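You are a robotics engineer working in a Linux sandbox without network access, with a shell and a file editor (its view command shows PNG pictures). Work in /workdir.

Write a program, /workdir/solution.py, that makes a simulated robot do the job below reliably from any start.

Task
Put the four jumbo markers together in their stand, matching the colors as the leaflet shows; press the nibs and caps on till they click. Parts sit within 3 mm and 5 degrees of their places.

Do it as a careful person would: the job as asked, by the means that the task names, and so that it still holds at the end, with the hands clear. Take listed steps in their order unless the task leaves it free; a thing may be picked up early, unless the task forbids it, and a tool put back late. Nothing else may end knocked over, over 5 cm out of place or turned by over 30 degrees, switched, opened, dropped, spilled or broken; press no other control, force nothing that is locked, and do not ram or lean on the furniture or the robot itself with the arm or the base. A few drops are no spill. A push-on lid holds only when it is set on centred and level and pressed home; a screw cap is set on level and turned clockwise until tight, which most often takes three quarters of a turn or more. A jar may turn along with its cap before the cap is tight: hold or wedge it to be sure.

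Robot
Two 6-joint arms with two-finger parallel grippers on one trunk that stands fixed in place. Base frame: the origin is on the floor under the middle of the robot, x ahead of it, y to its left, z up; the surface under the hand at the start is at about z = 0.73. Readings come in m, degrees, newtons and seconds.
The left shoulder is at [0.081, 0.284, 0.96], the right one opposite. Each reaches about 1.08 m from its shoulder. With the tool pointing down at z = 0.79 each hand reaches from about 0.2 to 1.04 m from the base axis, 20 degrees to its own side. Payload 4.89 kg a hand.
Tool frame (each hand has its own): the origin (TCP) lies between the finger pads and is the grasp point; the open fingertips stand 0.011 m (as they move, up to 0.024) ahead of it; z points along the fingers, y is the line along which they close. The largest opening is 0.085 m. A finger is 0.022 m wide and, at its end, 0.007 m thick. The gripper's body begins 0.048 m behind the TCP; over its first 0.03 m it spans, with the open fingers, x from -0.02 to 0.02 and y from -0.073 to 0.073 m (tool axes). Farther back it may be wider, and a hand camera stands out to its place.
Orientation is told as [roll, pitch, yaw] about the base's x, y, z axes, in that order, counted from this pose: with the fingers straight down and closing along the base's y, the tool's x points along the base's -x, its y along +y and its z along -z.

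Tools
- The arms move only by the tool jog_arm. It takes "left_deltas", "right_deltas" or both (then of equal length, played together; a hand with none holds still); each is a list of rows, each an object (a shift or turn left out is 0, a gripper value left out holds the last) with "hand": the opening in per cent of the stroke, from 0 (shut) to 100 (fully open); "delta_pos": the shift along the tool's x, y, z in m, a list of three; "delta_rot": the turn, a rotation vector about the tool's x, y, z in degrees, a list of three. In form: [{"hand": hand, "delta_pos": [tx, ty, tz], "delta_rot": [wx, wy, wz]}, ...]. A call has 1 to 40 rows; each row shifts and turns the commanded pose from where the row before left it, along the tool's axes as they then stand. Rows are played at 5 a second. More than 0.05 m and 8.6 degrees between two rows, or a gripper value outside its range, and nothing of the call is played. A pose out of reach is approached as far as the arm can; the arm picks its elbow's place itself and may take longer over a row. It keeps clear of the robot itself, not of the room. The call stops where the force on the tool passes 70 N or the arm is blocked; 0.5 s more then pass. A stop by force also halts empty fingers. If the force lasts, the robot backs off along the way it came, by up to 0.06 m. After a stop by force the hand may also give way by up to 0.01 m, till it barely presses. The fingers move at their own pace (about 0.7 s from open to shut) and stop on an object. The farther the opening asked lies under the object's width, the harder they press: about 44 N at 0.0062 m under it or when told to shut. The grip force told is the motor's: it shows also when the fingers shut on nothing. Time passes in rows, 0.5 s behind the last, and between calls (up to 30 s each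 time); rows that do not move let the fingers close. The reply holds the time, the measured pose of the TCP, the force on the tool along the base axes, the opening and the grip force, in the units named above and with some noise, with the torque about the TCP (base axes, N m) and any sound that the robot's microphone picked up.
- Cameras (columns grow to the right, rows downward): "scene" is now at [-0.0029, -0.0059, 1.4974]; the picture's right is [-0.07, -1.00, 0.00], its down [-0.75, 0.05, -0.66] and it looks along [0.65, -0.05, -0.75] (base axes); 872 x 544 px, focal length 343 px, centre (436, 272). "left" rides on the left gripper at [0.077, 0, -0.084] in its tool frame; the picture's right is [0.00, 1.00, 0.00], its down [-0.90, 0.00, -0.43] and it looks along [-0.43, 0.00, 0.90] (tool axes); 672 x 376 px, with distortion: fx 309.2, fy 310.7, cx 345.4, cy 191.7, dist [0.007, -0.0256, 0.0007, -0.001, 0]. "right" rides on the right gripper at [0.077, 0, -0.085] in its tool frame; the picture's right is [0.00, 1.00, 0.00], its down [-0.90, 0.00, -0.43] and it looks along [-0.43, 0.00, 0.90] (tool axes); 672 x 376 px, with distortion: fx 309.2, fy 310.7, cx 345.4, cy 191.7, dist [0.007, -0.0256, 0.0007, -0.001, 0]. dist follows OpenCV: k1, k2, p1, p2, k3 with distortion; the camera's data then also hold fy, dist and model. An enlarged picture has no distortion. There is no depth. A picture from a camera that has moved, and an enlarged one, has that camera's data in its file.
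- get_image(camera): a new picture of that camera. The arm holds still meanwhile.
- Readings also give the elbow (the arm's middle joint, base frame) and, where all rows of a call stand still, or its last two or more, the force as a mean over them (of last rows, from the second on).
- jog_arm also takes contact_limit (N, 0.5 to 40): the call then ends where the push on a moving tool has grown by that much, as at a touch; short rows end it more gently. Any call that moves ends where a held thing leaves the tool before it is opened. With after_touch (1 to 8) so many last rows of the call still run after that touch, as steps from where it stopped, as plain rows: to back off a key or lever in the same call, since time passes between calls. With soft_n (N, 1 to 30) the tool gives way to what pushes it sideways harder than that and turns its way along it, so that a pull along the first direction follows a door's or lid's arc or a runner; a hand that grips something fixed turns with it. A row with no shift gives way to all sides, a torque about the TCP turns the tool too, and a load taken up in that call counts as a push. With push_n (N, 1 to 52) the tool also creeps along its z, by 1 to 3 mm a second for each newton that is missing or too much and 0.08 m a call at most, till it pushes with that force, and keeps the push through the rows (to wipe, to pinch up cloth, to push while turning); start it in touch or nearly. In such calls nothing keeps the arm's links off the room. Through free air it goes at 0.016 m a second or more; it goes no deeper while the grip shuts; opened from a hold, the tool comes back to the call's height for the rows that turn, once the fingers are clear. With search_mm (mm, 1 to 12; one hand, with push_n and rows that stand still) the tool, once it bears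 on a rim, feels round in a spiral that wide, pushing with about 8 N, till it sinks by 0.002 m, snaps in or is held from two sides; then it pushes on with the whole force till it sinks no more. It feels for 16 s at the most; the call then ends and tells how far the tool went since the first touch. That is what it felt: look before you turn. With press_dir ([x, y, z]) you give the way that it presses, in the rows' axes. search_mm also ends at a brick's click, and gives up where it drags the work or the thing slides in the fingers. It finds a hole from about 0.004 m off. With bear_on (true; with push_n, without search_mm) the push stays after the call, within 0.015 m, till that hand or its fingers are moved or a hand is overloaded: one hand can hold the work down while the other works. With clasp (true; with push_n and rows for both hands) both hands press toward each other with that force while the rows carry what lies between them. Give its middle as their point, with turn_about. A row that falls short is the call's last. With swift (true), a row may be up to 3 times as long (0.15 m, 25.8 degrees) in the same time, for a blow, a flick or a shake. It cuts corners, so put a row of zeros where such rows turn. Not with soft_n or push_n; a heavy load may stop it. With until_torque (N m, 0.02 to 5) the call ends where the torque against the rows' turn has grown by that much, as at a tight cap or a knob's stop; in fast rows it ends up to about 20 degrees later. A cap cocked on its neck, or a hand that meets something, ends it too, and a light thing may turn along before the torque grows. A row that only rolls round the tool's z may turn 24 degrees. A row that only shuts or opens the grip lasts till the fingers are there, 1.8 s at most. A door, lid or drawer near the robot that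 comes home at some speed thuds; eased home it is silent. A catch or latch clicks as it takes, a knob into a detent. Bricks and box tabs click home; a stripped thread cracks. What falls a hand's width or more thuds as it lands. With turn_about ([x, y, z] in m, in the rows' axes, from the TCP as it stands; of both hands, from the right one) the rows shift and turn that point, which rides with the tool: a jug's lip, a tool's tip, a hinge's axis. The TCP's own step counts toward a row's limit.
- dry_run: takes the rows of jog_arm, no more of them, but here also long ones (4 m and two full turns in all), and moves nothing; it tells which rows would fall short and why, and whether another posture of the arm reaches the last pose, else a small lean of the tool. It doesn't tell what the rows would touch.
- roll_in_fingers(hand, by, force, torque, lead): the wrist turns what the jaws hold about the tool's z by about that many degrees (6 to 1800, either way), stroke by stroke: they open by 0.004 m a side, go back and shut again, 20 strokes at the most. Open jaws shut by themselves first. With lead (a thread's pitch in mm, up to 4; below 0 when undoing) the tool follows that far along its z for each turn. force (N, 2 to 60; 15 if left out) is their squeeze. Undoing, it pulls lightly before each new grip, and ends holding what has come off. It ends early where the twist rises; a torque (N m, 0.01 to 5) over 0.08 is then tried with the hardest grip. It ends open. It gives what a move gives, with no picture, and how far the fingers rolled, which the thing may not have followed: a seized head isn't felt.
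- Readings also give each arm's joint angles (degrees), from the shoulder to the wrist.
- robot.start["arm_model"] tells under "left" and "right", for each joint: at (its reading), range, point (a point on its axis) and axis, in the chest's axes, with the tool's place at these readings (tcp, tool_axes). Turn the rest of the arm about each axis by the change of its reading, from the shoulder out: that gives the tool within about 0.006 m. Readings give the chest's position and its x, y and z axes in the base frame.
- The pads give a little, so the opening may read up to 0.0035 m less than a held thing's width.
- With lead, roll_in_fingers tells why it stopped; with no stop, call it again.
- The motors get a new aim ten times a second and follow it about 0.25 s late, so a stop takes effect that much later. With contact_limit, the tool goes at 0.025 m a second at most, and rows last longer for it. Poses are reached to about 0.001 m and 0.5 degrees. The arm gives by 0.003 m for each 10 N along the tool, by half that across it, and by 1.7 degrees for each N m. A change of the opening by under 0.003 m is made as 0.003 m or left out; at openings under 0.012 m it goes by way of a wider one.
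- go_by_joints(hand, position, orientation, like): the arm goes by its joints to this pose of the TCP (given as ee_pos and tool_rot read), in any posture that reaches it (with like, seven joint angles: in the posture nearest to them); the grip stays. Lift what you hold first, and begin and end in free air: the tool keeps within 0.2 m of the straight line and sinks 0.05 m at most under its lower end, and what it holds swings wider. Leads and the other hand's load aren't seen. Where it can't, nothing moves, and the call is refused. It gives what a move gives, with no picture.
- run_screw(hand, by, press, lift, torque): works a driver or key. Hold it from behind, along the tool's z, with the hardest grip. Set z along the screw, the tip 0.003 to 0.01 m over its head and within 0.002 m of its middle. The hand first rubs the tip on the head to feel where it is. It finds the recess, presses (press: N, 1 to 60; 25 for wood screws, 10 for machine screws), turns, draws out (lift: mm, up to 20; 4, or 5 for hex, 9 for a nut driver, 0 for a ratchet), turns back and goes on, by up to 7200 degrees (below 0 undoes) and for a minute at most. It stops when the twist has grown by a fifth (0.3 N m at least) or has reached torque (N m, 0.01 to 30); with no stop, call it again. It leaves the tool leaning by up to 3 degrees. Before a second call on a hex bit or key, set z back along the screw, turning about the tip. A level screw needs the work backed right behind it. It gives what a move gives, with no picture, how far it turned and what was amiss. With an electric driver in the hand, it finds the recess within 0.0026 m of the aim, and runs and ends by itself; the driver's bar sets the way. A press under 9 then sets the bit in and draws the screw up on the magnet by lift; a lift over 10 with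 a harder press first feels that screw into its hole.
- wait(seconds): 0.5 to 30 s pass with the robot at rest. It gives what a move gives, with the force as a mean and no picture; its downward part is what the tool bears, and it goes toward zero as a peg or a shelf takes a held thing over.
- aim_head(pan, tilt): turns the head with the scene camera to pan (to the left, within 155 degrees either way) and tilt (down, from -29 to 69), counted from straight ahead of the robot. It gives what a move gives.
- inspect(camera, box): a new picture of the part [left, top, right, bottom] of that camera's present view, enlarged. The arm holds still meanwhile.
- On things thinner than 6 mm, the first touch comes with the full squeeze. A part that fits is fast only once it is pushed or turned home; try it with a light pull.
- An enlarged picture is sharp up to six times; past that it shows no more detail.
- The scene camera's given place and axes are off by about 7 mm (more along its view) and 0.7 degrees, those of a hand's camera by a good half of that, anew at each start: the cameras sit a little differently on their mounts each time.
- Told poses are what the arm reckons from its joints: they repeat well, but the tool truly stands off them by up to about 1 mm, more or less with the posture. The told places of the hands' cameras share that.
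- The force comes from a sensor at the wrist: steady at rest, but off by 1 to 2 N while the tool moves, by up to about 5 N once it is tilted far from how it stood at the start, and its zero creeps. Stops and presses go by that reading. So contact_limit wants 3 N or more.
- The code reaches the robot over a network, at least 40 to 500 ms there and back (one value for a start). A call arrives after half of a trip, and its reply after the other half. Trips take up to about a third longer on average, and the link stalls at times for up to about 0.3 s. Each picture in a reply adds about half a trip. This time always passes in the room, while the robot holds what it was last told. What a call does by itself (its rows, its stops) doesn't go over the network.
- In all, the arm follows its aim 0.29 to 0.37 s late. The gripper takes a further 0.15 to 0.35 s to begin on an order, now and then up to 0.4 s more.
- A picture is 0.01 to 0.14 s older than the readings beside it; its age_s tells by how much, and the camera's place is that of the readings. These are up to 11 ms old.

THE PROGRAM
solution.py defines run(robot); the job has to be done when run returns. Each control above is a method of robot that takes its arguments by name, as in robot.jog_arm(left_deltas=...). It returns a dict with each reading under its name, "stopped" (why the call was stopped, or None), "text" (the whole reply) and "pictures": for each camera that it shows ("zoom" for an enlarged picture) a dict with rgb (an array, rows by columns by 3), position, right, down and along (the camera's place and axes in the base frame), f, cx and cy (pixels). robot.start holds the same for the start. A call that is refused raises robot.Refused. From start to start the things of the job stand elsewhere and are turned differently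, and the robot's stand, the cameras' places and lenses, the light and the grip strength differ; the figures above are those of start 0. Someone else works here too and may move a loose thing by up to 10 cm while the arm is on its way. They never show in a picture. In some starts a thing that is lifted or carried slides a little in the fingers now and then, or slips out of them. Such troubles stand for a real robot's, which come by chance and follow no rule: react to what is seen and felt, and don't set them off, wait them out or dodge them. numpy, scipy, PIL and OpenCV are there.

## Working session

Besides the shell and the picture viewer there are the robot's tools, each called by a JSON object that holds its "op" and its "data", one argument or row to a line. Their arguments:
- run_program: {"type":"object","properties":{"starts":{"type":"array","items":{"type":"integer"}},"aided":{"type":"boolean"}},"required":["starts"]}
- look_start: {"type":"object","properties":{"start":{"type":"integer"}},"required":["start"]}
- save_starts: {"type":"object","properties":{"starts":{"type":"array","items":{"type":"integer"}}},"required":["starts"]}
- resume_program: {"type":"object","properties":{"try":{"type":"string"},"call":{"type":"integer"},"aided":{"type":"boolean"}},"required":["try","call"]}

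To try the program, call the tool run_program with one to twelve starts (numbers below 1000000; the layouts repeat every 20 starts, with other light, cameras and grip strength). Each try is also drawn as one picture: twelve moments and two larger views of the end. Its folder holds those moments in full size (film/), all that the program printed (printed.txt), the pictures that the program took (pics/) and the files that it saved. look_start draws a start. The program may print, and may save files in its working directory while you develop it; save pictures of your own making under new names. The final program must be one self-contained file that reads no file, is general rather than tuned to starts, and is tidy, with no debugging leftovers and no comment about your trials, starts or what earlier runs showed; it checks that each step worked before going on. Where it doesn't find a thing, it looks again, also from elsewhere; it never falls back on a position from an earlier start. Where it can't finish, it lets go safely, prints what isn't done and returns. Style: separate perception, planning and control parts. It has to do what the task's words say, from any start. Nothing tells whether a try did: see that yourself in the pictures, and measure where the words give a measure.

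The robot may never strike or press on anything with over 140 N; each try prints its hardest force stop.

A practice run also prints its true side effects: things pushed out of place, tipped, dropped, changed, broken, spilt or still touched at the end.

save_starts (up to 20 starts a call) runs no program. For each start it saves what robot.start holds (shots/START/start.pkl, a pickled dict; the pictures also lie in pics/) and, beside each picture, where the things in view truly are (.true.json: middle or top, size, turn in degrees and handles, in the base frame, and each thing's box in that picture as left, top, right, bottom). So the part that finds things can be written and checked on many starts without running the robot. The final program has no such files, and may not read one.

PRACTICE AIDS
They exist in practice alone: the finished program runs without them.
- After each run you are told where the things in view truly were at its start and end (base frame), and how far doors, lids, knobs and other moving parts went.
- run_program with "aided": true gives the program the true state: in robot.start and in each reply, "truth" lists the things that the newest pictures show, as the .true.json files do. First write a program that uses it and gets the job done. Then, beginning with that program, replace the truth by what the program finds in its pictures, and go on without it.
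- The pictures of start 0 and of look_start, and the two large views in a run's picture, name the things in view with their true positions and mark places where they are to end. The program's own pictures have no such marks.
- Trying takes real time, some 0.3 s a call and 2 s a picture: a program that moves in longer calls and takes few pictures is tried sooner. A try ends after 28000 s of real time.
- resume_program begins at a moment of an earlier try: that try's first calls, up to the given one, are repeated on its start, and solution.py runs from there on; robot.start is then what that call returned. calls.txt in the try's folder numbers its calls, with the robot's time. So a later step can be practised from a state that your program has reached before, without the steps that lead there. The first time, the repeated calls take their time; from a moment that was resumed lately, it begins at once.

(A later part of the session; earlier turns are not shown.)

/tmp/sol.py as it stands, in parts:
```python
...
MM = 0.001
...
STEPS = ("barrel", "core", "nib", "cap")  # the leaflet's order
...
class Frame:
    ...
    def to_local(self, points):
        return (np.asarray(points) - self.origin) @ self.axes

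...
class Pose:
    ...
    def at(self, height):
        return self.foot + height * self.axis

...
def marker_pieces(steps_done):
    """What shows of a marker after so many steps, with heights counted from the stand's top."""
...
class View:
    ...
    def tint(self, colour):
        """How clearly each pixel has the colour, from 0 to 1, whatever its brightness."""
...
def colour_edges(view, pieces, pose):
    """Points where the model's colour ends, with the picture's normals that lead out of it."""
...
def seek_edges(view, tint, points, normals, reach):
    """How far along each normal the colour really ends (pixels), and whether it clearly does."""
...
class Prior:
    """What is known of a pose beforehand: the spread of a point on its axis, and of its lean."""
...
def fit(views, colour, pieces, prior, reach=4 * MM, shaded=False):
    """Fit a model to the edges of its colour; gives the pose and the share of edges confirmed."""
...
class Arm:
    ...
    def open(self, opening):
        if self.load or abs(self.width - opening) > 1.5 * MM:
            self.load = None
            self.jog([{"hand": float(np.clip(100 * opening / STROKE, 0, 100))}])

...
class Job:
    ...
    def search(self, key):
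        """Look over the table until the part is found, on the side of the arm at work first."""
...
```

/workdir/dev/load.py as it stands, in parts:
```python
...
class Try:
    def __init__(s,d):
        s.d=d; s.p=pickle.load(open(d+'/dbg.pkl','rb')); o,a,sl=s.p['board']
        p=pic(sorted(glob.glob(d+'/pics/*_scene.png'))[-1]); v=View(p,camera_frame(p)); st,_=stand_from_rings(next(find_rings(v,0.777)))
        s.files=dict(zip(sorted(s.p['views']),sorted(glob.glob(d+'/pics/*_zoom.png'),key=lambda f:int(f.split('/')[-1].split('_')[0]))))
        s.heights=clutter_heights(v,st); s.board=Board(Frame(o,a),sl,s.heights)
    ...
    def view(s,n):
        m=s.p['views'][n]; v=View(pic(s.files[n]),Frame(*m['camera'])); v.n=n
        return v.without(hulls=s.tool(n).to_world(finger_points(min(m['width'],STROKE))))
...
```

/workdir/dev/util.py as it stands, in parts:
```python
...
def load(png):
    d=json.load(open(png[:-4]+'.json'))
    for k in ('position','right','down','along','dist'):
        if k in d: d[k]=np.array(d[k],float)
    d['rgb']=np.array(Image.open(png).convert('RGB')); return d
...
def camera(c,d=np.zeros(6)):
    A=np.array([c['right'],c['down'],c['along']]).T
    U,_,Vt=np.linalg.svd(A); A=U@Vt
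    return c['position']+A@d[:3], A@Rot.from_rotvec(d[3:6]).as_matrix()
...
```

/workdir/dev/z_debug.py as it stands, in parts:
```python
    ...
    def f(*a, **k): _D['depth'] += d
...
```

{"op": "run_program", "data": {
  "starts": [202,214,204,210],
  "aided": true
}}

```text
start 202: the program ran to its end; ended at 531 s after 345 calls; force stops 0; side effects: jm nib pink is still touched; picture: runs/015_start202/film.png
truly, at the start (base frame, m): pink jumbo barrel middle [0.585, 0.278, 0.789], turned -90.0 degrees; pink ink core middle [0.585, -0.324, 0.791], turned -90.0 degrees; yellow jumbo barrel middle [0.585, 0.166, 0.789], turned -90.0 degrees; yellow ink core middle [0.585, -0.156, 0.791], turned -90.0 degrees; green jumbo barrel middle [0.585, 0.334, 0.789], turned -90.0 degrees; green ink core middle [0.585, -0.268, 0.791], turned -90.0 degrees; blue jumbo barrel middle [0.585, 0.222, 0.789], turned -90.0 degrees; blue ink core middle [0.585, -0.212, 0.791], turned -90.0 degrees; pink jumbo nib middle [0.529, 0.423, 0.74], turned -109.0 degrees; pink jumbo cap middle [0.524, -0.146, 0.757], turned 76.0 degrees; yellow jumbo nib middle [0.355, 0.088, 0.757], turned -119.0 degrees; yellow jumbo cap middle [0.405, -0.386, 0.74], turned 34.0 degrees; green jumbo nib middle [0.414, 0.316, 0.757], turned 77.0 degrees; green jumbo cap middle [0.374, -0.25, 0.757], turned 95.0 degrees; blue jumbo nib middle [0.629, 0.226, 0.757], turned 115.0 degrees; blue jumbo cap middle [0.633, -0.248, 0.757], turned -31.0 degrees
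truly, at the end (base frame, m): pink jumbo barrel middle [0.516, 0.089, 0.795], turned -88.0 degrees; pink ink core middle [0.515, 0.089, 0.804], turned -89.0 degrees; yellow jumbo barrel middle [0.585, 0.166, 0.789], turned -90.0 degrees; yellow ink core middle [0.585, -0.156, 0.791], turned -90.0 degrees; green jumbo barrel middle [0.585, 0.334, 0.789], turned -90.0 degrees; green ink core middle [0.585, -0.268, 0.791], turned -90.0 degrees; blue jumbo barrel middle [0.585, 0.222, 0.789], turned -90.0 degrees; blue ink core middle [0.585, -0.212, 0.791], turned -90.0 degrees; pink jumbo nib middle [0.514, 0.089, 0.904], turned -180.0 degrees; pink jumbo cap middle [0.526, -0.146, 0.757], turned -12.0 degrees; yellow jumbo nib middle [0.357, 0.087, 0.757], turned -30.0 degrees; yellow jumbo cap middle [0.405, -0.386, 0.74], turned 34.0 degrees; green jumbo cap middle [0.376, -0.25, 0.757], turned 7.0 degrees; blue jumbo nib middle [0.631, 0.227, 0.757], turned 26.0 degrees; blue jumbo cap middle [0.634, -0.246, 0.757], turned 58.0 degrees; beech marker stand middle [0.515, 0.005, 0.762], turned -90.0 degrees
Not done: yellow barrel, green barrel, blue barrel, yellow core, green core, blue core, pink nib, yellow nib, green nib, blue nib, pink cap, yellow cap, green cap, blue cap.

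start 214: the program ran to its end; ended at 408 s after 264 calls; force stops 0; side effects: jm nib pink is still touched; picture: runs/015_start214/film.png
truly, at the start (base frame, m): pink jumbo barrel middle [0.735, 0.178, 0.789], turned -90.0 degrees; pink ink core middle [0.735, -0.424, 0.791], turned -90.0 degrees; yellow jumbo barrel middle [0.735, 0.066, 0.789], turned -90.0 degrees; yellow ink core middle [0.735, -0.256, 0.791], turned -90.0 degrees; green jumbo barrel middle [0.735, 0.234, 0.789], turned -90.0 degrees; green ink core middle [0.735, -0.368, 0.791], turned -90.0 degrees; blue jumbo barrel middle [0.735, 0.122, 0.789], turned -90.0 degrees; blue ink core middle [0.735, -0.312, 0.791], turned -90.0 degrees; pink jumbo nib middle [0.554, 0.11, 0.757], turned 19.0 degrees; pink jumbo cap middle [0.579, -0.24, 0.757], turned 9.0 degrees; yellow jumbo nib middle [0.521, 0.247, 0.757], turned 13.0 degrees; yellow jumbo cap middle [0.549, -0.416, 0.757], turned 25.0 degrees; green jumbo nib middle [0.825, 0.182, 0.74], turned -81.0 degrees; green jumbo cap middle [0.682, -0.4, 0.757], turned 90.0 degrees; blue jumbo nib middle [0.657, 0.315, 0.74], turned 93.0 degrees; blue jumbo cap middle [0.519, -0.46, 0.757], turned 32.0 degrees
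truly, at the end (base frame, m): pink jumbo barrel middle [0.665, -0.012, 0.795], turned -89.0 degrees; pink ink core middle [0.665, -0.013, 0.804], turned -99.0 degrees; yellow jumbo barrel middle [0.735, 0.066, 0.789], turned -90.0 degrees; yellow ink core middle [0.735, -0.256, 0.791], turned -90.0 degrees; green jumbo barrel middle [0.735, 0.234, 0.789], turned -90.0 degrees; green ink core middle [0.735, -0.368, 0.791], turned -90.0 degrees; blue jumbo barrel middle [0.735, 0.122, 0.789], turned -90.0 degrees; blue ink core middle [0.735, -0.312, 0.791], turned -90.0 degrees; pink jumbo nib middle [0.664, -0.012, 0.904], turned 171.0 degrees; pink jumbo cap middle [0.582, -0.239, 0.757], turned 15.0 degrees; yellow jumbo nib middle [0.521, 0.249, 0.757], turned 101.0 degrees; yellow jumbo cap middle [0.55, -0.415, 0.757], turned 30.0 degrees; green jumbo nib middle [0.825, 0.182, 0.74], turned -81.0 degrees; green jumbo cap middle [0.682, -0.398, 0.757], turned 79.0 degrees; blue jumbo nib middle [0.657, 0.315, 0.74], turned 93.0 degrees; blue jumbo cap middle [0.522, -0.458, 0.757], turned 27.0 degrees
Not done: yellow barrel, green barrel, blue barrel, yellow core, green core, blue core, pink nib, yellow nib, green nib, blue nib, pink cap, yellow cap, green cap, blue cap.

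start 204: the program ran to its end; ended at 504 s after 347 calls; force stops 0; side effects: jm nib pink is still touched; picture: runs/015_start204/film.png
truly, at the start (base frame, m): pink jumbo barrel middle [0.685, 0.228, 0.789], turned -90.0 degrees; pink ink core middle [0.685, -0.374, 0.791], turned -90.0 degrees; yellow jumbo barrel middle [0.685, 0.116, 0.789], turned -90.0 degrees; yellow ink core middle [0.685, -0.206, 0.791], turned -90.0 degrees; green jumbo barrel middle [0.685, 0.284, 0.789], turned -90.0 degrees; green ink core middle [0.685, -0.318, 0.791], turned -90.0 degrees; blue jumbo barrel middle [0.685, 0.172, 0.789], turned -90.0 degrees; blue ink core middle [0.685, -0.262, 0.791], turned -90.0 degrees; pink jumbo nib middle [0.605, 0.227, 0.757], turned -84.0 degrees; pink jumbo cap middle [0.502, -0.106, 0.757], turned -3.0 degrees; yellow jumbo nib middle [0.48, -0.013, 0.757], turned 114.0 degrees; yellow jumbo cap middle [0.527, -0.465, 0.74], turned 88.0 degrees; green jumbo nib middle [0.489, 0.146, 0.757], turned -175.0 degrees; green jumbo cap middle [0.555, -0.455, 0.74], turned 5.0 degrees; blue jumbo nib middle [0.56, 0.148, 0.757], turned 154.0 degrees; blue jumbo cap middle [0.625, -0.377, 0.757], turned 108.0 degrees
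truly, at the end (base frame, m): pink jumbo barrel middle [0.615, 0.04, 0.794], turned -86.0 degrees; pink ink core middle [0.615, 0.039, 0.804], turned -91.0 degrees; yellow jumbo barrel middle [0.685, 0.116, 0.789], turned -90.0 degrees; yellow ink core middle [0.685, -0.206, 0.791], turned -90.0 degrees; green jumbo barrel middle [0.685, 0.284, 0.789], turned -90.0 degrees; green ink core middle [0.685, -0.318, 0.791], turned -90.0 degrees; blue jumbo barrel middle [0.685, 0.172, 0.789], turned -90.0 degrees; blue ink core middle [0.685, -0.262, 0.791], turned -90.0 degrees; pink jumbo nib middle [0.615, 0.039, 0.903], turned 171.0 degrees; pink jumbo cap middle [0.502, -0.103, 0.757], turned 89.0 degrees; yellow jumbo nib middle [0.482, -0.012, 0.757], turned 24.0 degrees; yellow jumbo cap middle [0.527, -0.465, 0.74], turned 88.0 degrees; green jumbo nib middle [0.488, 0.148, 0.757], turned 96.0 degrees; green jumbo cap middle [0.555, -0.455, 0.74], turned 5.0 degrees; blue jumbo nib middle [0.561, 0.15, 0.757], turned 64.0 degrees; blue jumbo cap middle [0.627, -0.376, 0.757], turned 20.0 degrees
Not done: yellow barrel, green barrel, blue barrel, yellow core, green core, blue core, pink nib, yellow nib, green nib, blue nib, pink cap, yellow cap, green cap, blue cap.

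start 210: the program ran to its end; ended at 389 s after 275 calls; force stops 0; side effects: jm nib pink is still touched; picture: runs/015_start210/film.png
truly, at the start (base frame, m): pink jumbo barrel middle [0.585, 0.228, 0.789], turned -90.0 degrees; pink ink core middle [0.585, -0.374, 0.791], turned -90.0 degrees; yellow jumbo barrel middle [0.585, 0.116, 0.789], turned -90.0 degrees; yellow ink core middle [0.585, -0.206, 0.791], turned -90.0 degrees; green jumbo barrel middle [0.585, 0.284, 0.789], turned -90.0 degrees; green ink core middle [0.585, -0.318, 0.791], turned -90.0 degrees; blue jumbo barrel middle [0.585, 0.172, 0.789], turned -90.0 degrees; blue ink core middle [0.585, -0.262, 0.791], turned -90.0 degrees; pink jumbo nib middle [0.389, 0.215, 0.757], turned -78.0 degrees; pink jumbo cap middle [0.412, -0.002, 0.757], turned -24.0 degrees; yellow jumbo nib middle [0.366, 0.049, 0.757], turned 79.0 degrees; yellow jumbo cap middle [0.411, -0.314, 0.757], turned 112.0 degrees; green jumbo nib middle [0.534, 0.231, 0.757], turned -30.0 degrees; green jumbo cap middle [0.583, -0.453, 0.74], turned 1.0 degrees; blue jumbo nib middle [0.53, 0.373, 0.74], turned 100.0 degrees; blue jumbo cap middle [0.474, -0.463, 0.74], turned 94.0 degrees
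truly, at the end (base frame, m): pink jumbo barrel middle [0.515, 0.039, 0.794], turned -91.0 degrees; pink ink core middle [0.515, 0.039, 0.804], turned -93.0 degrees; yellow jumbo barrel middle [0.585, 0.116, 0.789], turned -90.0 degrees; yellow ink core middle [0.585, -0.206, 0.791], turned -90.0 degrees; green jumbo barrel middle [0.585, 0.284, 0.789], turned -90.0 degrees; green ink core middle [0.585, -0.318, 0.791], turned -90.0 degrees; blue jumbo barrel middle [0.585, 0.172, 0.789], turned -90.0 degrees; blue ink core middle [0.585, -0.262, 0.791], turned -90.0 degrees; pink jumbo nib middle [0.516, 0.038, 0.903], turned 171.0 degrees; pink jumbo cap middle [0.413, 0.0, 0.757], turned 68.0 degrees; yellow jumbo nib middle [0.368, 0.049, 0.757], turned -10.0 degrees; yellow jumbo cap middle [0.412, -0.313, 0.757], turned 24.0 degrees; green jumbo nib middle [0.535, 0.233, 0.757], turned 59.0 degrees; green jumbo cap middle [0.583, -0.453, 0.74], turned 1.0 degrees; blue jumbo nib middle [0.53, 0.373, 0.74], turned 100.0 degrees; blue jumbo cap middle [0.474, -0.463, 0.74], turned 94.0 degrees
Not done: yellow barrel, green barrel, blue barrel, yellow core, green core, blue core, pink nib, yellow nib, green nib, blue nib, pink cap, yellow cap, green cap, blue cap.
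```

```bash
cd /workdir; for s in 202 214 204 210; do echo "-- $s"; grep "PECK\|SETBACK\|seating\| held\| target" runs/015_start$s/log.txt | tr -s ' ' | cut -d' ' -f4- | sed 's/PECK //; s/\[ /[/g' | awk '{ if ($0 ~ /JAM/) { n=split($0,a," F\\["); print a[1], "F[" a[n] } else print }' | cut -c1-150; done
```

```text
-- 202
SETBACK the arm has no free way there
SETBACK the arm has no free way there
held 51 foot change [-0.1 -0.6 0.9] axis [0.4 0.4 0. ] 0.97 err [0.7 -0. 0.7] tilt 0
target 53 [-0.1 83.9 0.6] change [-0.1 -0.1 0.6] lean [-0.1 -0. ] 1.00
seating 69 [-0.2 84. -0.3] lean [-0.6 -0. ] proud 1.06 true (-0.5, 0)
held 87 foot change [0.3 -0.1 0.8] axis [-0.4 0.2 -0. ] 0.96 err [0.2 0.7 0.9] tilt 1
target 89 [-0.7 84.4 60.4] change [0.1 0.4 0.8] lean [-0.2 0.5] 0.92
seating 102 [-0.7 84.3 1. ] lean [0.3 0.3] proud -0.39 true (0.0, 0)
held 126 foot change [-0.7 -0. -0.4] axis [1.9 -0. -0. ] 0.94 err [-1. -0.2 0. ] tilt 0
target 128 [0. 84.1 59.9] change [0.4 -0.5 -1. ] lean [-0.4 -0.3] 0.72
[0. 0.] from [0.2 -0.4 2.4] to [-0.7 -1.1 0.3] JAM F[0. 0.3 8.5] T[20. 50. -20.] c[-21.7 1.7]
[-0.7 0.1] from [-1.1 -0.7 2.5] to [-1.3 -0.8 -5. ] IN
new start (1.5, 0)
[0.8 0.1] from [0.8 -0.7 3. ] to [0.6 -0.7 0.3] JAM F[-1. 0.2 12.1] T[60. -100. 30.] c[-5.9 4.6]
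[0.3 0.5] from [-0.4 1.2 2.3] to [-0.1 0.1 0.2] JAM F[0. 0.2 9.4] T[-30. -20. -20.] c[-13.8 -3.4]
[-0.4 0.3] from [-0.5 -0.1 2.4] to [-0.6 -0.2 -3.6] IN
new start (-1.5, 0)
[-1.9 0.3] from [-2.6 -0.2 2.2] to [-2.7 -0.8 -0.6] JAM F[0.7 -0.8 9.6] T[50. -220. 80.] c[5.3 7.3]
[-1.5 0.9] from [-2.2 1.2 1.8] to [-2.1 0.3 -0.1] JAM F[-0.1 -0.4 9.2] T[-100. -150. 0.] c[0.5 -9.8]
[-1.5 0.2] from [-1.5 -0.1 2.5] to [-1.6 -0.2 -3.3] IN
new start (0, 1.5)
[-1.5 1.7] from [-1.6 1.9 2.4] to [-1.6 1.7 -3.4] IN
new start (0, -1.5)
[-1.5 0.2] from [-1.8 0.6 3.2] to [-1.7 0.7 -3.7] IN
new start (2, 2)
[0.5 2.2] from [0.3 2.2 2.4] to [-0.2 2.1 0.5] JAM F[-0.9 0. 9.2] T[-40. -130. 10.] c[0.4 -4.1]
[0.6 1.5] from [0.8 1.6 2.6] to [-0.3 0.5 0.5] JAM F[-0.3 -0.7 9.3] T[50. -30. 70.] c[-12. 7.3]
[-0. 1.9] from [-0.8 1.2 2.5] to [-1.1 1.2 -4. ] IN
new start (-2, -2)
[-2. -0.1] from [-2.2 -0.6 3. ] to [-2.2 -0.8 -3.8] IN
-- 214
SETBACK the arm has no free way there
held 52 foot change [-0.2 0.4 0.6] axis [0.3 -0.5 -0. ] 0.97 err [0.1 -0.4 -1.2] tilt 1
target 54 [0.4 83.9 0.2] change [0.4 -0.1 0.2] lean [-0.1 -0. ] 1.00
seating 67 [0.1 83.5 -0.3] lean [-0.2 -0.6] proud 0.79 true (-0.5, 0)
held 85 foot change [0.5 -0. 0. ] axis [-0.3 0.1 0. ] 1.00 err [-1.4 0.5 -1.3] tilt 0
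target 87 [-0.4 82.8 60.8] change [-0.4 0. 1.1] lean [-0.3 -0.6] 0.74
seating 98 [-0.6 83.5 1.4] lean [0.3 -0.3] proud -0.49 true (0.0, 0)
held 122 foot change [-0.7 -0. -0. ] axis [1.8 -0.1 -0. ] 0.97 err [0.3 -0.2 -1.6] tilt 0
target 124 [1.1 82.8 59.8] change [1.4 -0.4 -1.5] lean [-0.5 -0.4] 0.72
[0. 0.] from [-0.1 -0.1 2.6] to [-1. -0.3 0.1] JAM F[-0.5 0.3 10.5] T[30. -40. 0.] c[-12.2 2.3]
[-0.7 0.1] from [-0.4 0.3 2.2] to [-0.3 0.4 -3.6] IN
new start (1.5, 0)
[0.8 0.1] from [0.7 0.2 2.1] to [0.9 0.3 -3.5] IN
new start (-1.5, 0)
[-0.7 0.1] from [-0.6 0.2 3.4] to [-1.7 0.3 -4.5] IN
new start (0, 1.5)
[-0.7 1.6] from [-0.5 2.3 1.7] to [-0.3 1.5 0.3] JAM F[-0.8 -0.1 9.4] T[-60. -50. -40.] c[-9.8 -6.1]
[-1.3 1.3] from [-0.7 1.1 2.2] to [-0.9 1. -3.7] IN
new start (0, -1.5)
[-1.3 -0.2] from [-0.9 0.3 2.3] to [-0.9 0.3 -3.7] IN
new start (2, 2)
[0.7 1.8] from [0.1 2.2 2.3] to [-0. 1.8 -3.4] IN
new start (-2, -2)
[-1.3 -0.2] from [-0.9 -0.2 2.7] to [-0.7 -1.1 -3.4] IN
-- 204
held 53 foot change [-0.2 -0.6 1.3] axis [0.4 0.7 -0. ] 0.98 err [-0.6 -0.5 0. ] tilt 1
target 55 [-0.1 84.1 0.5] change [-0.1 0.1 0.5] lean [-0.1 -0.1] 1.00
seating 73 [0. 84.5 -0.5] lean [-0.4 0.3] proud 1.02 true (-0.5, 0)
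held 91 foot change [0.6 0.4 -0.6] axis [-0.4 -0.2 -0. ] 0.96 err [-0.7 -0.5 -0.1] tilt 0
target 93 [-1. 85.3 60.3] change [-0.5 0.5 0.8] lean [-0.3 0.5] 0.91
seating 104 [-1.2 84.4 0.8] lean [-0.2 0.5] proud -0.16 true (0.0, 0)
held 128 foot change [-0. 0.2 -0.1] axis [0.4 -0.5 -0. ] 0.95 err [-0.9 -0. -0.2] tilt 1
target 130 [0.9 85.4 59.7] change [2.2 0.5 -1.1] lean [-0.4 0.6] 0.71
[0. 0.] from [0.2 -0.4 2.5] to [-0.2 -0.5 -3.6] IN
new start (1.5, 0)
[1.5 0. ] from [1.5 -0.6 2.8] to [0.5 -1. 0.3] JAM F[-1.1 0.1 9.9] T[50. -190. 30.] c[2.2 4.9]
[1.8 0.6] from [1.1 0.8 2.3] to [0.9 -0.2 0.4] JAM F[-0.6 -0.3 9.9] T[-40. -40. 10.] c[-13.8 -3.5]
[1.1 0.5] from [1.2 1.1 1.8] to [1. 0.6 0.2] JAM F[-1. -0.2 9.9] T[-40. -20. 0.] c[-15.2 -3.6]
[0.4 0.3] from [0.6 -0.1 3.3] to [0.4 -0.1 -4.4] IN
new start (-1.5, 0)
[-1.1 0.3] from [-1.3 0.3 2.4] to [-1.1 -0.2 0.1] JAM F[-0.5 -0.8 8.7] T[-40. -240. 50.] c[9.6 -3. ]
[-0.4 0.1] from [-0.6 -0.4 3.6] to [-0.6 -0.3 -3.7] IN
new start (0, 1.5)
[-0.4 1.6] from [0.3 1.6 1.9] to [0.1 1.6 0.2] JAM F[-0.9 -0.8 11.3] T[-100. -70. 10.] c[-11.5 -7.6]
[-1. 1.2] from [-0.4 1.2 2.7] to [-1. 0.4 0.5] JAM F[0.1 -0.8 8.4] T[-40. -150. 50.] c[-1.3 -3.1]
[-1.3 0.6] from [-1.3 1.2 2.6] to [-1.4 0.5 0.3] JAM F[-0.5 -0.3 9.1] T[-100. -220. -40.] c[6.1 -10.5]
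[-0.9 -0. ] from [-0.9 -0. 2.4] to [-1. -0. -3.6] IN
new start (0, -1.5)
[-0.9 -1.5] from [-0.9 -0.9 3.2] to [-0.5 -1. -4.4] IN
new start (2, 2)
[1.1 0.5] from [1.2 -0. 2.6] to [1.1 -0. -3.6] IN
new start (-2, -2)
[-0.9 -1.5] from [-1.1 -2.2 2.7] to [-1.1 -2.1 -3.3] IN
-- 210
SETBACK the arm has no free way there
SETBACK the arm has no free way there
held 53 foot change [0.1 -0.7 0.8] axis [0.3 0.4 -0. ] 0.92 err [0.6 -0.5 -0. ] tilt 1
target 55 [0.1 83.8 0. ] change [0.1 -0.2 0. ] lean [-0.2 -0.1] 1.00
seating 68 [-0. 84.1 -0.5] lean [-0.4 -0.9] proud 0.84 true (-0.5, 0)
held 86 foot change [-0.1 0.1 -0. ] axis [0.1 -0.4 -0. ] 0.98 err [-0.3 -0.2 0.1] tilt 1
target 88 [0.5 84.1 59.9] change [1. 0.8 0.4] lean [0.2 0. ] 0.92
seating 99 [0.1 83.9 -0.2] lean [0.3 0.1] proud 0.24 true (0.0, 0)
held 121 foot change [0.5 -0.1 -0. ] axis [-1.9 -0.1 -0. ] 0.84 err [-0.2 -0. 0.5] tilt 1
target 123 [1.6 84. 59.4] change [1.2 0. -0.4] lean [0.7 -0.1] 0.73
[0. 0.] from [-0.6 -0.2 2.6] to [-0.5 -0. -3.8] IN
new start (1.5, 0)
[1.5 0. ] from [2.2 0. 2.4] to [1.5 -0.3 0.4] JAM F[-0.6 0.3 9.2] T[40. 20. 20.] c[-18.1 3.8]
[0.8 0.1] from [0.7 0.1 1.9] to [0.7 0.2 -3.8] IN
new start (-1.5, 0)
[-0.7 0.1] from [-1.4 0.2 3.2] to [-1.3 0.1 -3.6] IN
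new start (0, 1.5)
[-0.7 1.6] from [-0.3 1.2 2.5] to [-1. 1. 0.3] JAM F[-0.3 -1.2 8.5] T[10. -30. 70.] c[-12.9 4.4]
[-1.3 1.9] from [-1.5 1.1 2.6] to [-1.3 1.2 -3.1] IN
new start (0, -1.5)
[-1.3 0.4] from [-1.3 0. 2.7] to [-1.4 0.8 -3.7] IN
new start (2, 2)
[0.7 2.4] from [0.8 2.8 1.9] to [0.7 0.9 0.5] JAM F[-0.1 0.3 10.8] T[-180. -180. -60.] c[-0.5 -17.1]
[0.6 1.7] from [1. 1.9 2.6] to [1.2 0.8 -3.2] IN
new start (-2, -2)
[-1.4 -0.3] from [-1.4 -0.7 2.6] to [-1.4 -0.8 -3.4] IN
```

```bash
cd /workdir; cat > dev/t14.py <<'E'
from load import *
import re
np.set_printoptions(precision=2,suppress=True,linewidth=170)
sets={1:[],2:[],3:[],4:[]}
for d in sorted(glob.glob('runs/01[3-9]_*')+glob.glob('runs/02*')):
    try: T=Try(d)
    except Exception as e: continue
    cur=None
    for l in open(d+'/log.txt'):
        m=re.search(r'== (\w+) (\w+)',l)
        if m: cur=m.groups()
        m=re.search(r'seating (\d+) .*proud (\S+) true \((\S+),',l)
        if m and m.group(2)!='None' and abs(float(m.group(3)))<0.6:
            ns=sorted(T.p['views']); i=ns.index(int(m.group(1)))
            if len(sets[STEPS.index(cur[1])+1])<24: sets[STEPS.index(cur[1])+1].append((cur[0],[T.view(n) for n in ns[i:i+2]],T.board.markers[cur[0]]))
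for k,S in sets.items():
    pieces=marker_pieces(k); hs=sorted({round(h,1) for _,c in pieces for h,r in c})
    rows=[];rhs=[];keys={}
    def col(key): return keys.setdefault(key,len(keys))
    for si,(c,views,exp) in enumerate(S):
        pose,share=fit(views,c,pieces,Prior(exp,(1.5,1.5,0.3),(2,)*3))
        for vi,v in enumerate(views):
            P,N=colour_edges(v,pieces,pose); off,ok=seek_edges(v,v.tint(c),P,N,2*MM)
            for p,n,o in zip(P[ok],N[ok],off[ok]):
                loc=v.camera.to_local(p); sl=np.array([*n,-(n@loc[:2])/loc[2]])@v.camera.axes.T; px=loc[2]/v.f/MM
                h=(p-pose.foot)@pose.axis/MM; rad=(p-pose.at(h*MM))/MM; r=np.linalg.norm(rad)
                row={col(('x',si)):sl[0],col(('y',si)):sl[1],col(('lx',si)):sl[0]*h/57,col(('ly',si)):sl[1]*h/57,col(('b',si)):px,col(('z',si)):sl[2]}
                near=min(hs,key=lambda a:abs(a-h))
                if abs(near-h)<0.15: row[col(('H',near,round(r*2)/2))]=sl@pose.axis
                if abs(near-h)>0.15 or r>12: row[col(('R',max(a for a in hs if a<=h+0.15)))]=sl@rad/r
                rows.append(row); rhs.append(o*px)
    A=np.zeros((len(rows),len(keys)))
    for i,r in enumerate(rows):
        for j,x in r.items(): A[i,j]=x
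    y=np.array(rhs); prior=np.array([{'z':30,'b':10,'H':0.3,'R':0.3}.get(q[0],0.1) for q in keys]); 
    for q,j in keys.items():
        if q[0]=='H' and q[2]>12: prior[j]=100
    w=np.ones(len(y))
    for _ in range(8):
        x=np.linalg.solve(A.T*w@A+np.diag(prior**2),A.T@(w*y)); w=1/(0.25**2+(y-A@x)**2)/4
    print('stage',k,len(S),'res',np.median(np.abs(y-A@x)).round(2),'blur',np.mean([x[j] for q,j in keys.items() if q[0]=='b']).round(2),'x',np.mean([x[j] for q,j in keys.items() if q[0]=='x']).round(2),'lx',np.mean([x[j] for q,j in keys.items() if q[0]=='lx']).round(2))
    print('  ',[(q[0],*map(float,q[1:]),round(float(x[j]),2),int((A[:,j]!=0).sum()/len(S))) for q,j in sorted(keys.items(),key=lambda t:(t[0][0],t[0][1])) if q[0] in 'HR' and (A[:,j]!=0).sum()>4*len(S)])
E
python dev/t14.py
```

```text
/tmp/sol.py:293: RuntimeWarning: Mean of empty slice.
  scale = view.scale(points.mean(axis=0))
numpy/_core/_methods.py:136: RuntimeWarning: invalid value encountered in divide
  ret = um.true_divide(
Traceback (most recent call last):
  File "/workdir/dev/t14.py", line 23, in <module>
    P,N=colour_edges(v,pieces,pose); off,ok=seek_edges(v,v.tint(c),P,N,2*MM)
                                            ~~~~~~~~~~^^^^^^^^^^^^^^^^^^^^^^
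  File "/tmp/sol.py", line 294, in seek_edges
    width, span = int(np.clip(0.8 * MM * scale, 2, 5)), int(max(3, reach * scale))
                  ~~~^^^^^^^^^^^^^^^^^^^^^^^^^^^^^^^^^
ValueError: cannot convert float NaN to integer
```

```bash
cd /workdir; python - <<'E'
s=open('dev/load.py').read()
s=s.replace("key=lambda f:int(f.split('/')[-1].split('_')[0]))))","key=lambda f:int(f.split('/')[-1].split('_')[0]))[-len(s.p['views']):]))")
open('dev/load.py','w').write(s)
E
ls runs/015_start202/pics | head -14 | tr '\n' ' '; python dev/t14.py
```

```text
000_left.json 000_left.png 000_right.json 000_right.png 000_scene.json 000_scene.png 004_scene.json 004_scene.png 005_zoom.json 005_zoom.png 008_zoom.json 008_zoom.png 012_zoom.json 012_zoom.png stage 1 20 res 0.14 blur -0.02 x -0.18 lx -0.08
   [('H', 0.6, 18.0, -0.02, 195), ('H', 3.4, 10.0, 1.36, 80), ('H', 44.0, 10.0, 1.15, 64), ('H', 53.0, 10.0, 0.35, 16), ('H', 60.0, 7.5, -0.23, 21), ('R', 0.6, 0.08, 204), ('R', 3.4, 0.14, 49), ('R', 44.0, -0.03, 27), ('R', 53.0, 0.27, 7)]
stage 2 18 res 0.13 blur -0.03 x -0.07 lx -0.06
   [('H', 0.6, 18.0, -0.01, 195), ('H', 3.4, 10.0, 1.34, 81), ('H', 44.0, 10.0, 1.26, 79), ('H', 53.0, 10.0, 0.09, 30), ('H', 60.0, 7.5, -0.3, 15), ('H', 60.0, 5.0, -0.37, 23), ('H', 62.6, 5.0, -0.36, 22), ('H', 69.5, 5.0, 0.36, 6), ('H', 71.0, 4.0, 0.45, 11), ('R', 0.6, 0.05, 204), ('R', 3.4, 0.15, 51), ('R', 44.0, -0.1, 30), ('R', 53.0, 0.21, 8), ('R', 62.6, 0.07, 18)]
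stage 3 14 res 0.1 blur -0.07 x -0.04 lx -0.09
   [('H', 0.0, 10.0, 6.58, 5), ('H', 0.6, 18.0, -0.02, 193), ('H', 3.4, 10.0, 1.42, 82), ('H', 44.0, 10.0, 1.06, 84), ('H', 53.0, 10.0, -0.02, 21), ('H', 77.0, 10.0, 0.31, 25), ('H', 77.0, 7.5, 0.45, 57), ('H', 93.0, 2.5, 0.29, 22), ('H', 97.0, 2.5, -0.09, 4), ('H', 101.0, 1.0, 0.14, 8), ('R', 0.6, 0.1, 202), ('R', 3.4, 0.06, 55), ('R', 44.0, -0.13, 39), ('R', 53.0, -0.14, 116), ('R', 77.0, -0.12, 17), ('R', 93.0, 0.01, 20), ('R', 97.0, 0.1, 24)]
stage 4 14 res 0.1 blur -0.1 x 0.0 lx -0.06
   [('H', 0.0, 10.0, 7.52, 6), ('H', 0.6, 18.0, -0.02, 182), ('H', 3.4, 10.0, 1.87, 78), ('H', 44.0, 10.0, 1.29, 80), ('H', 53.0, 10.0, -0.01, 21), ('H', 77.0, 10.0, -0.0, 20), ('H', 109.0, 10.0, -0.36, 10), ('H', 111.0, 8.5, 0.45, 55), ('R', 0.6, 0.09, 190), ('R', 3.4, 0.04, 54), ('R', 44.0, -0.18, 36), ('R', 53.0, -0.18, 107), ('R', 77.0, -0.17, 171), ('R', 109.0, 0.08, 12)]
```

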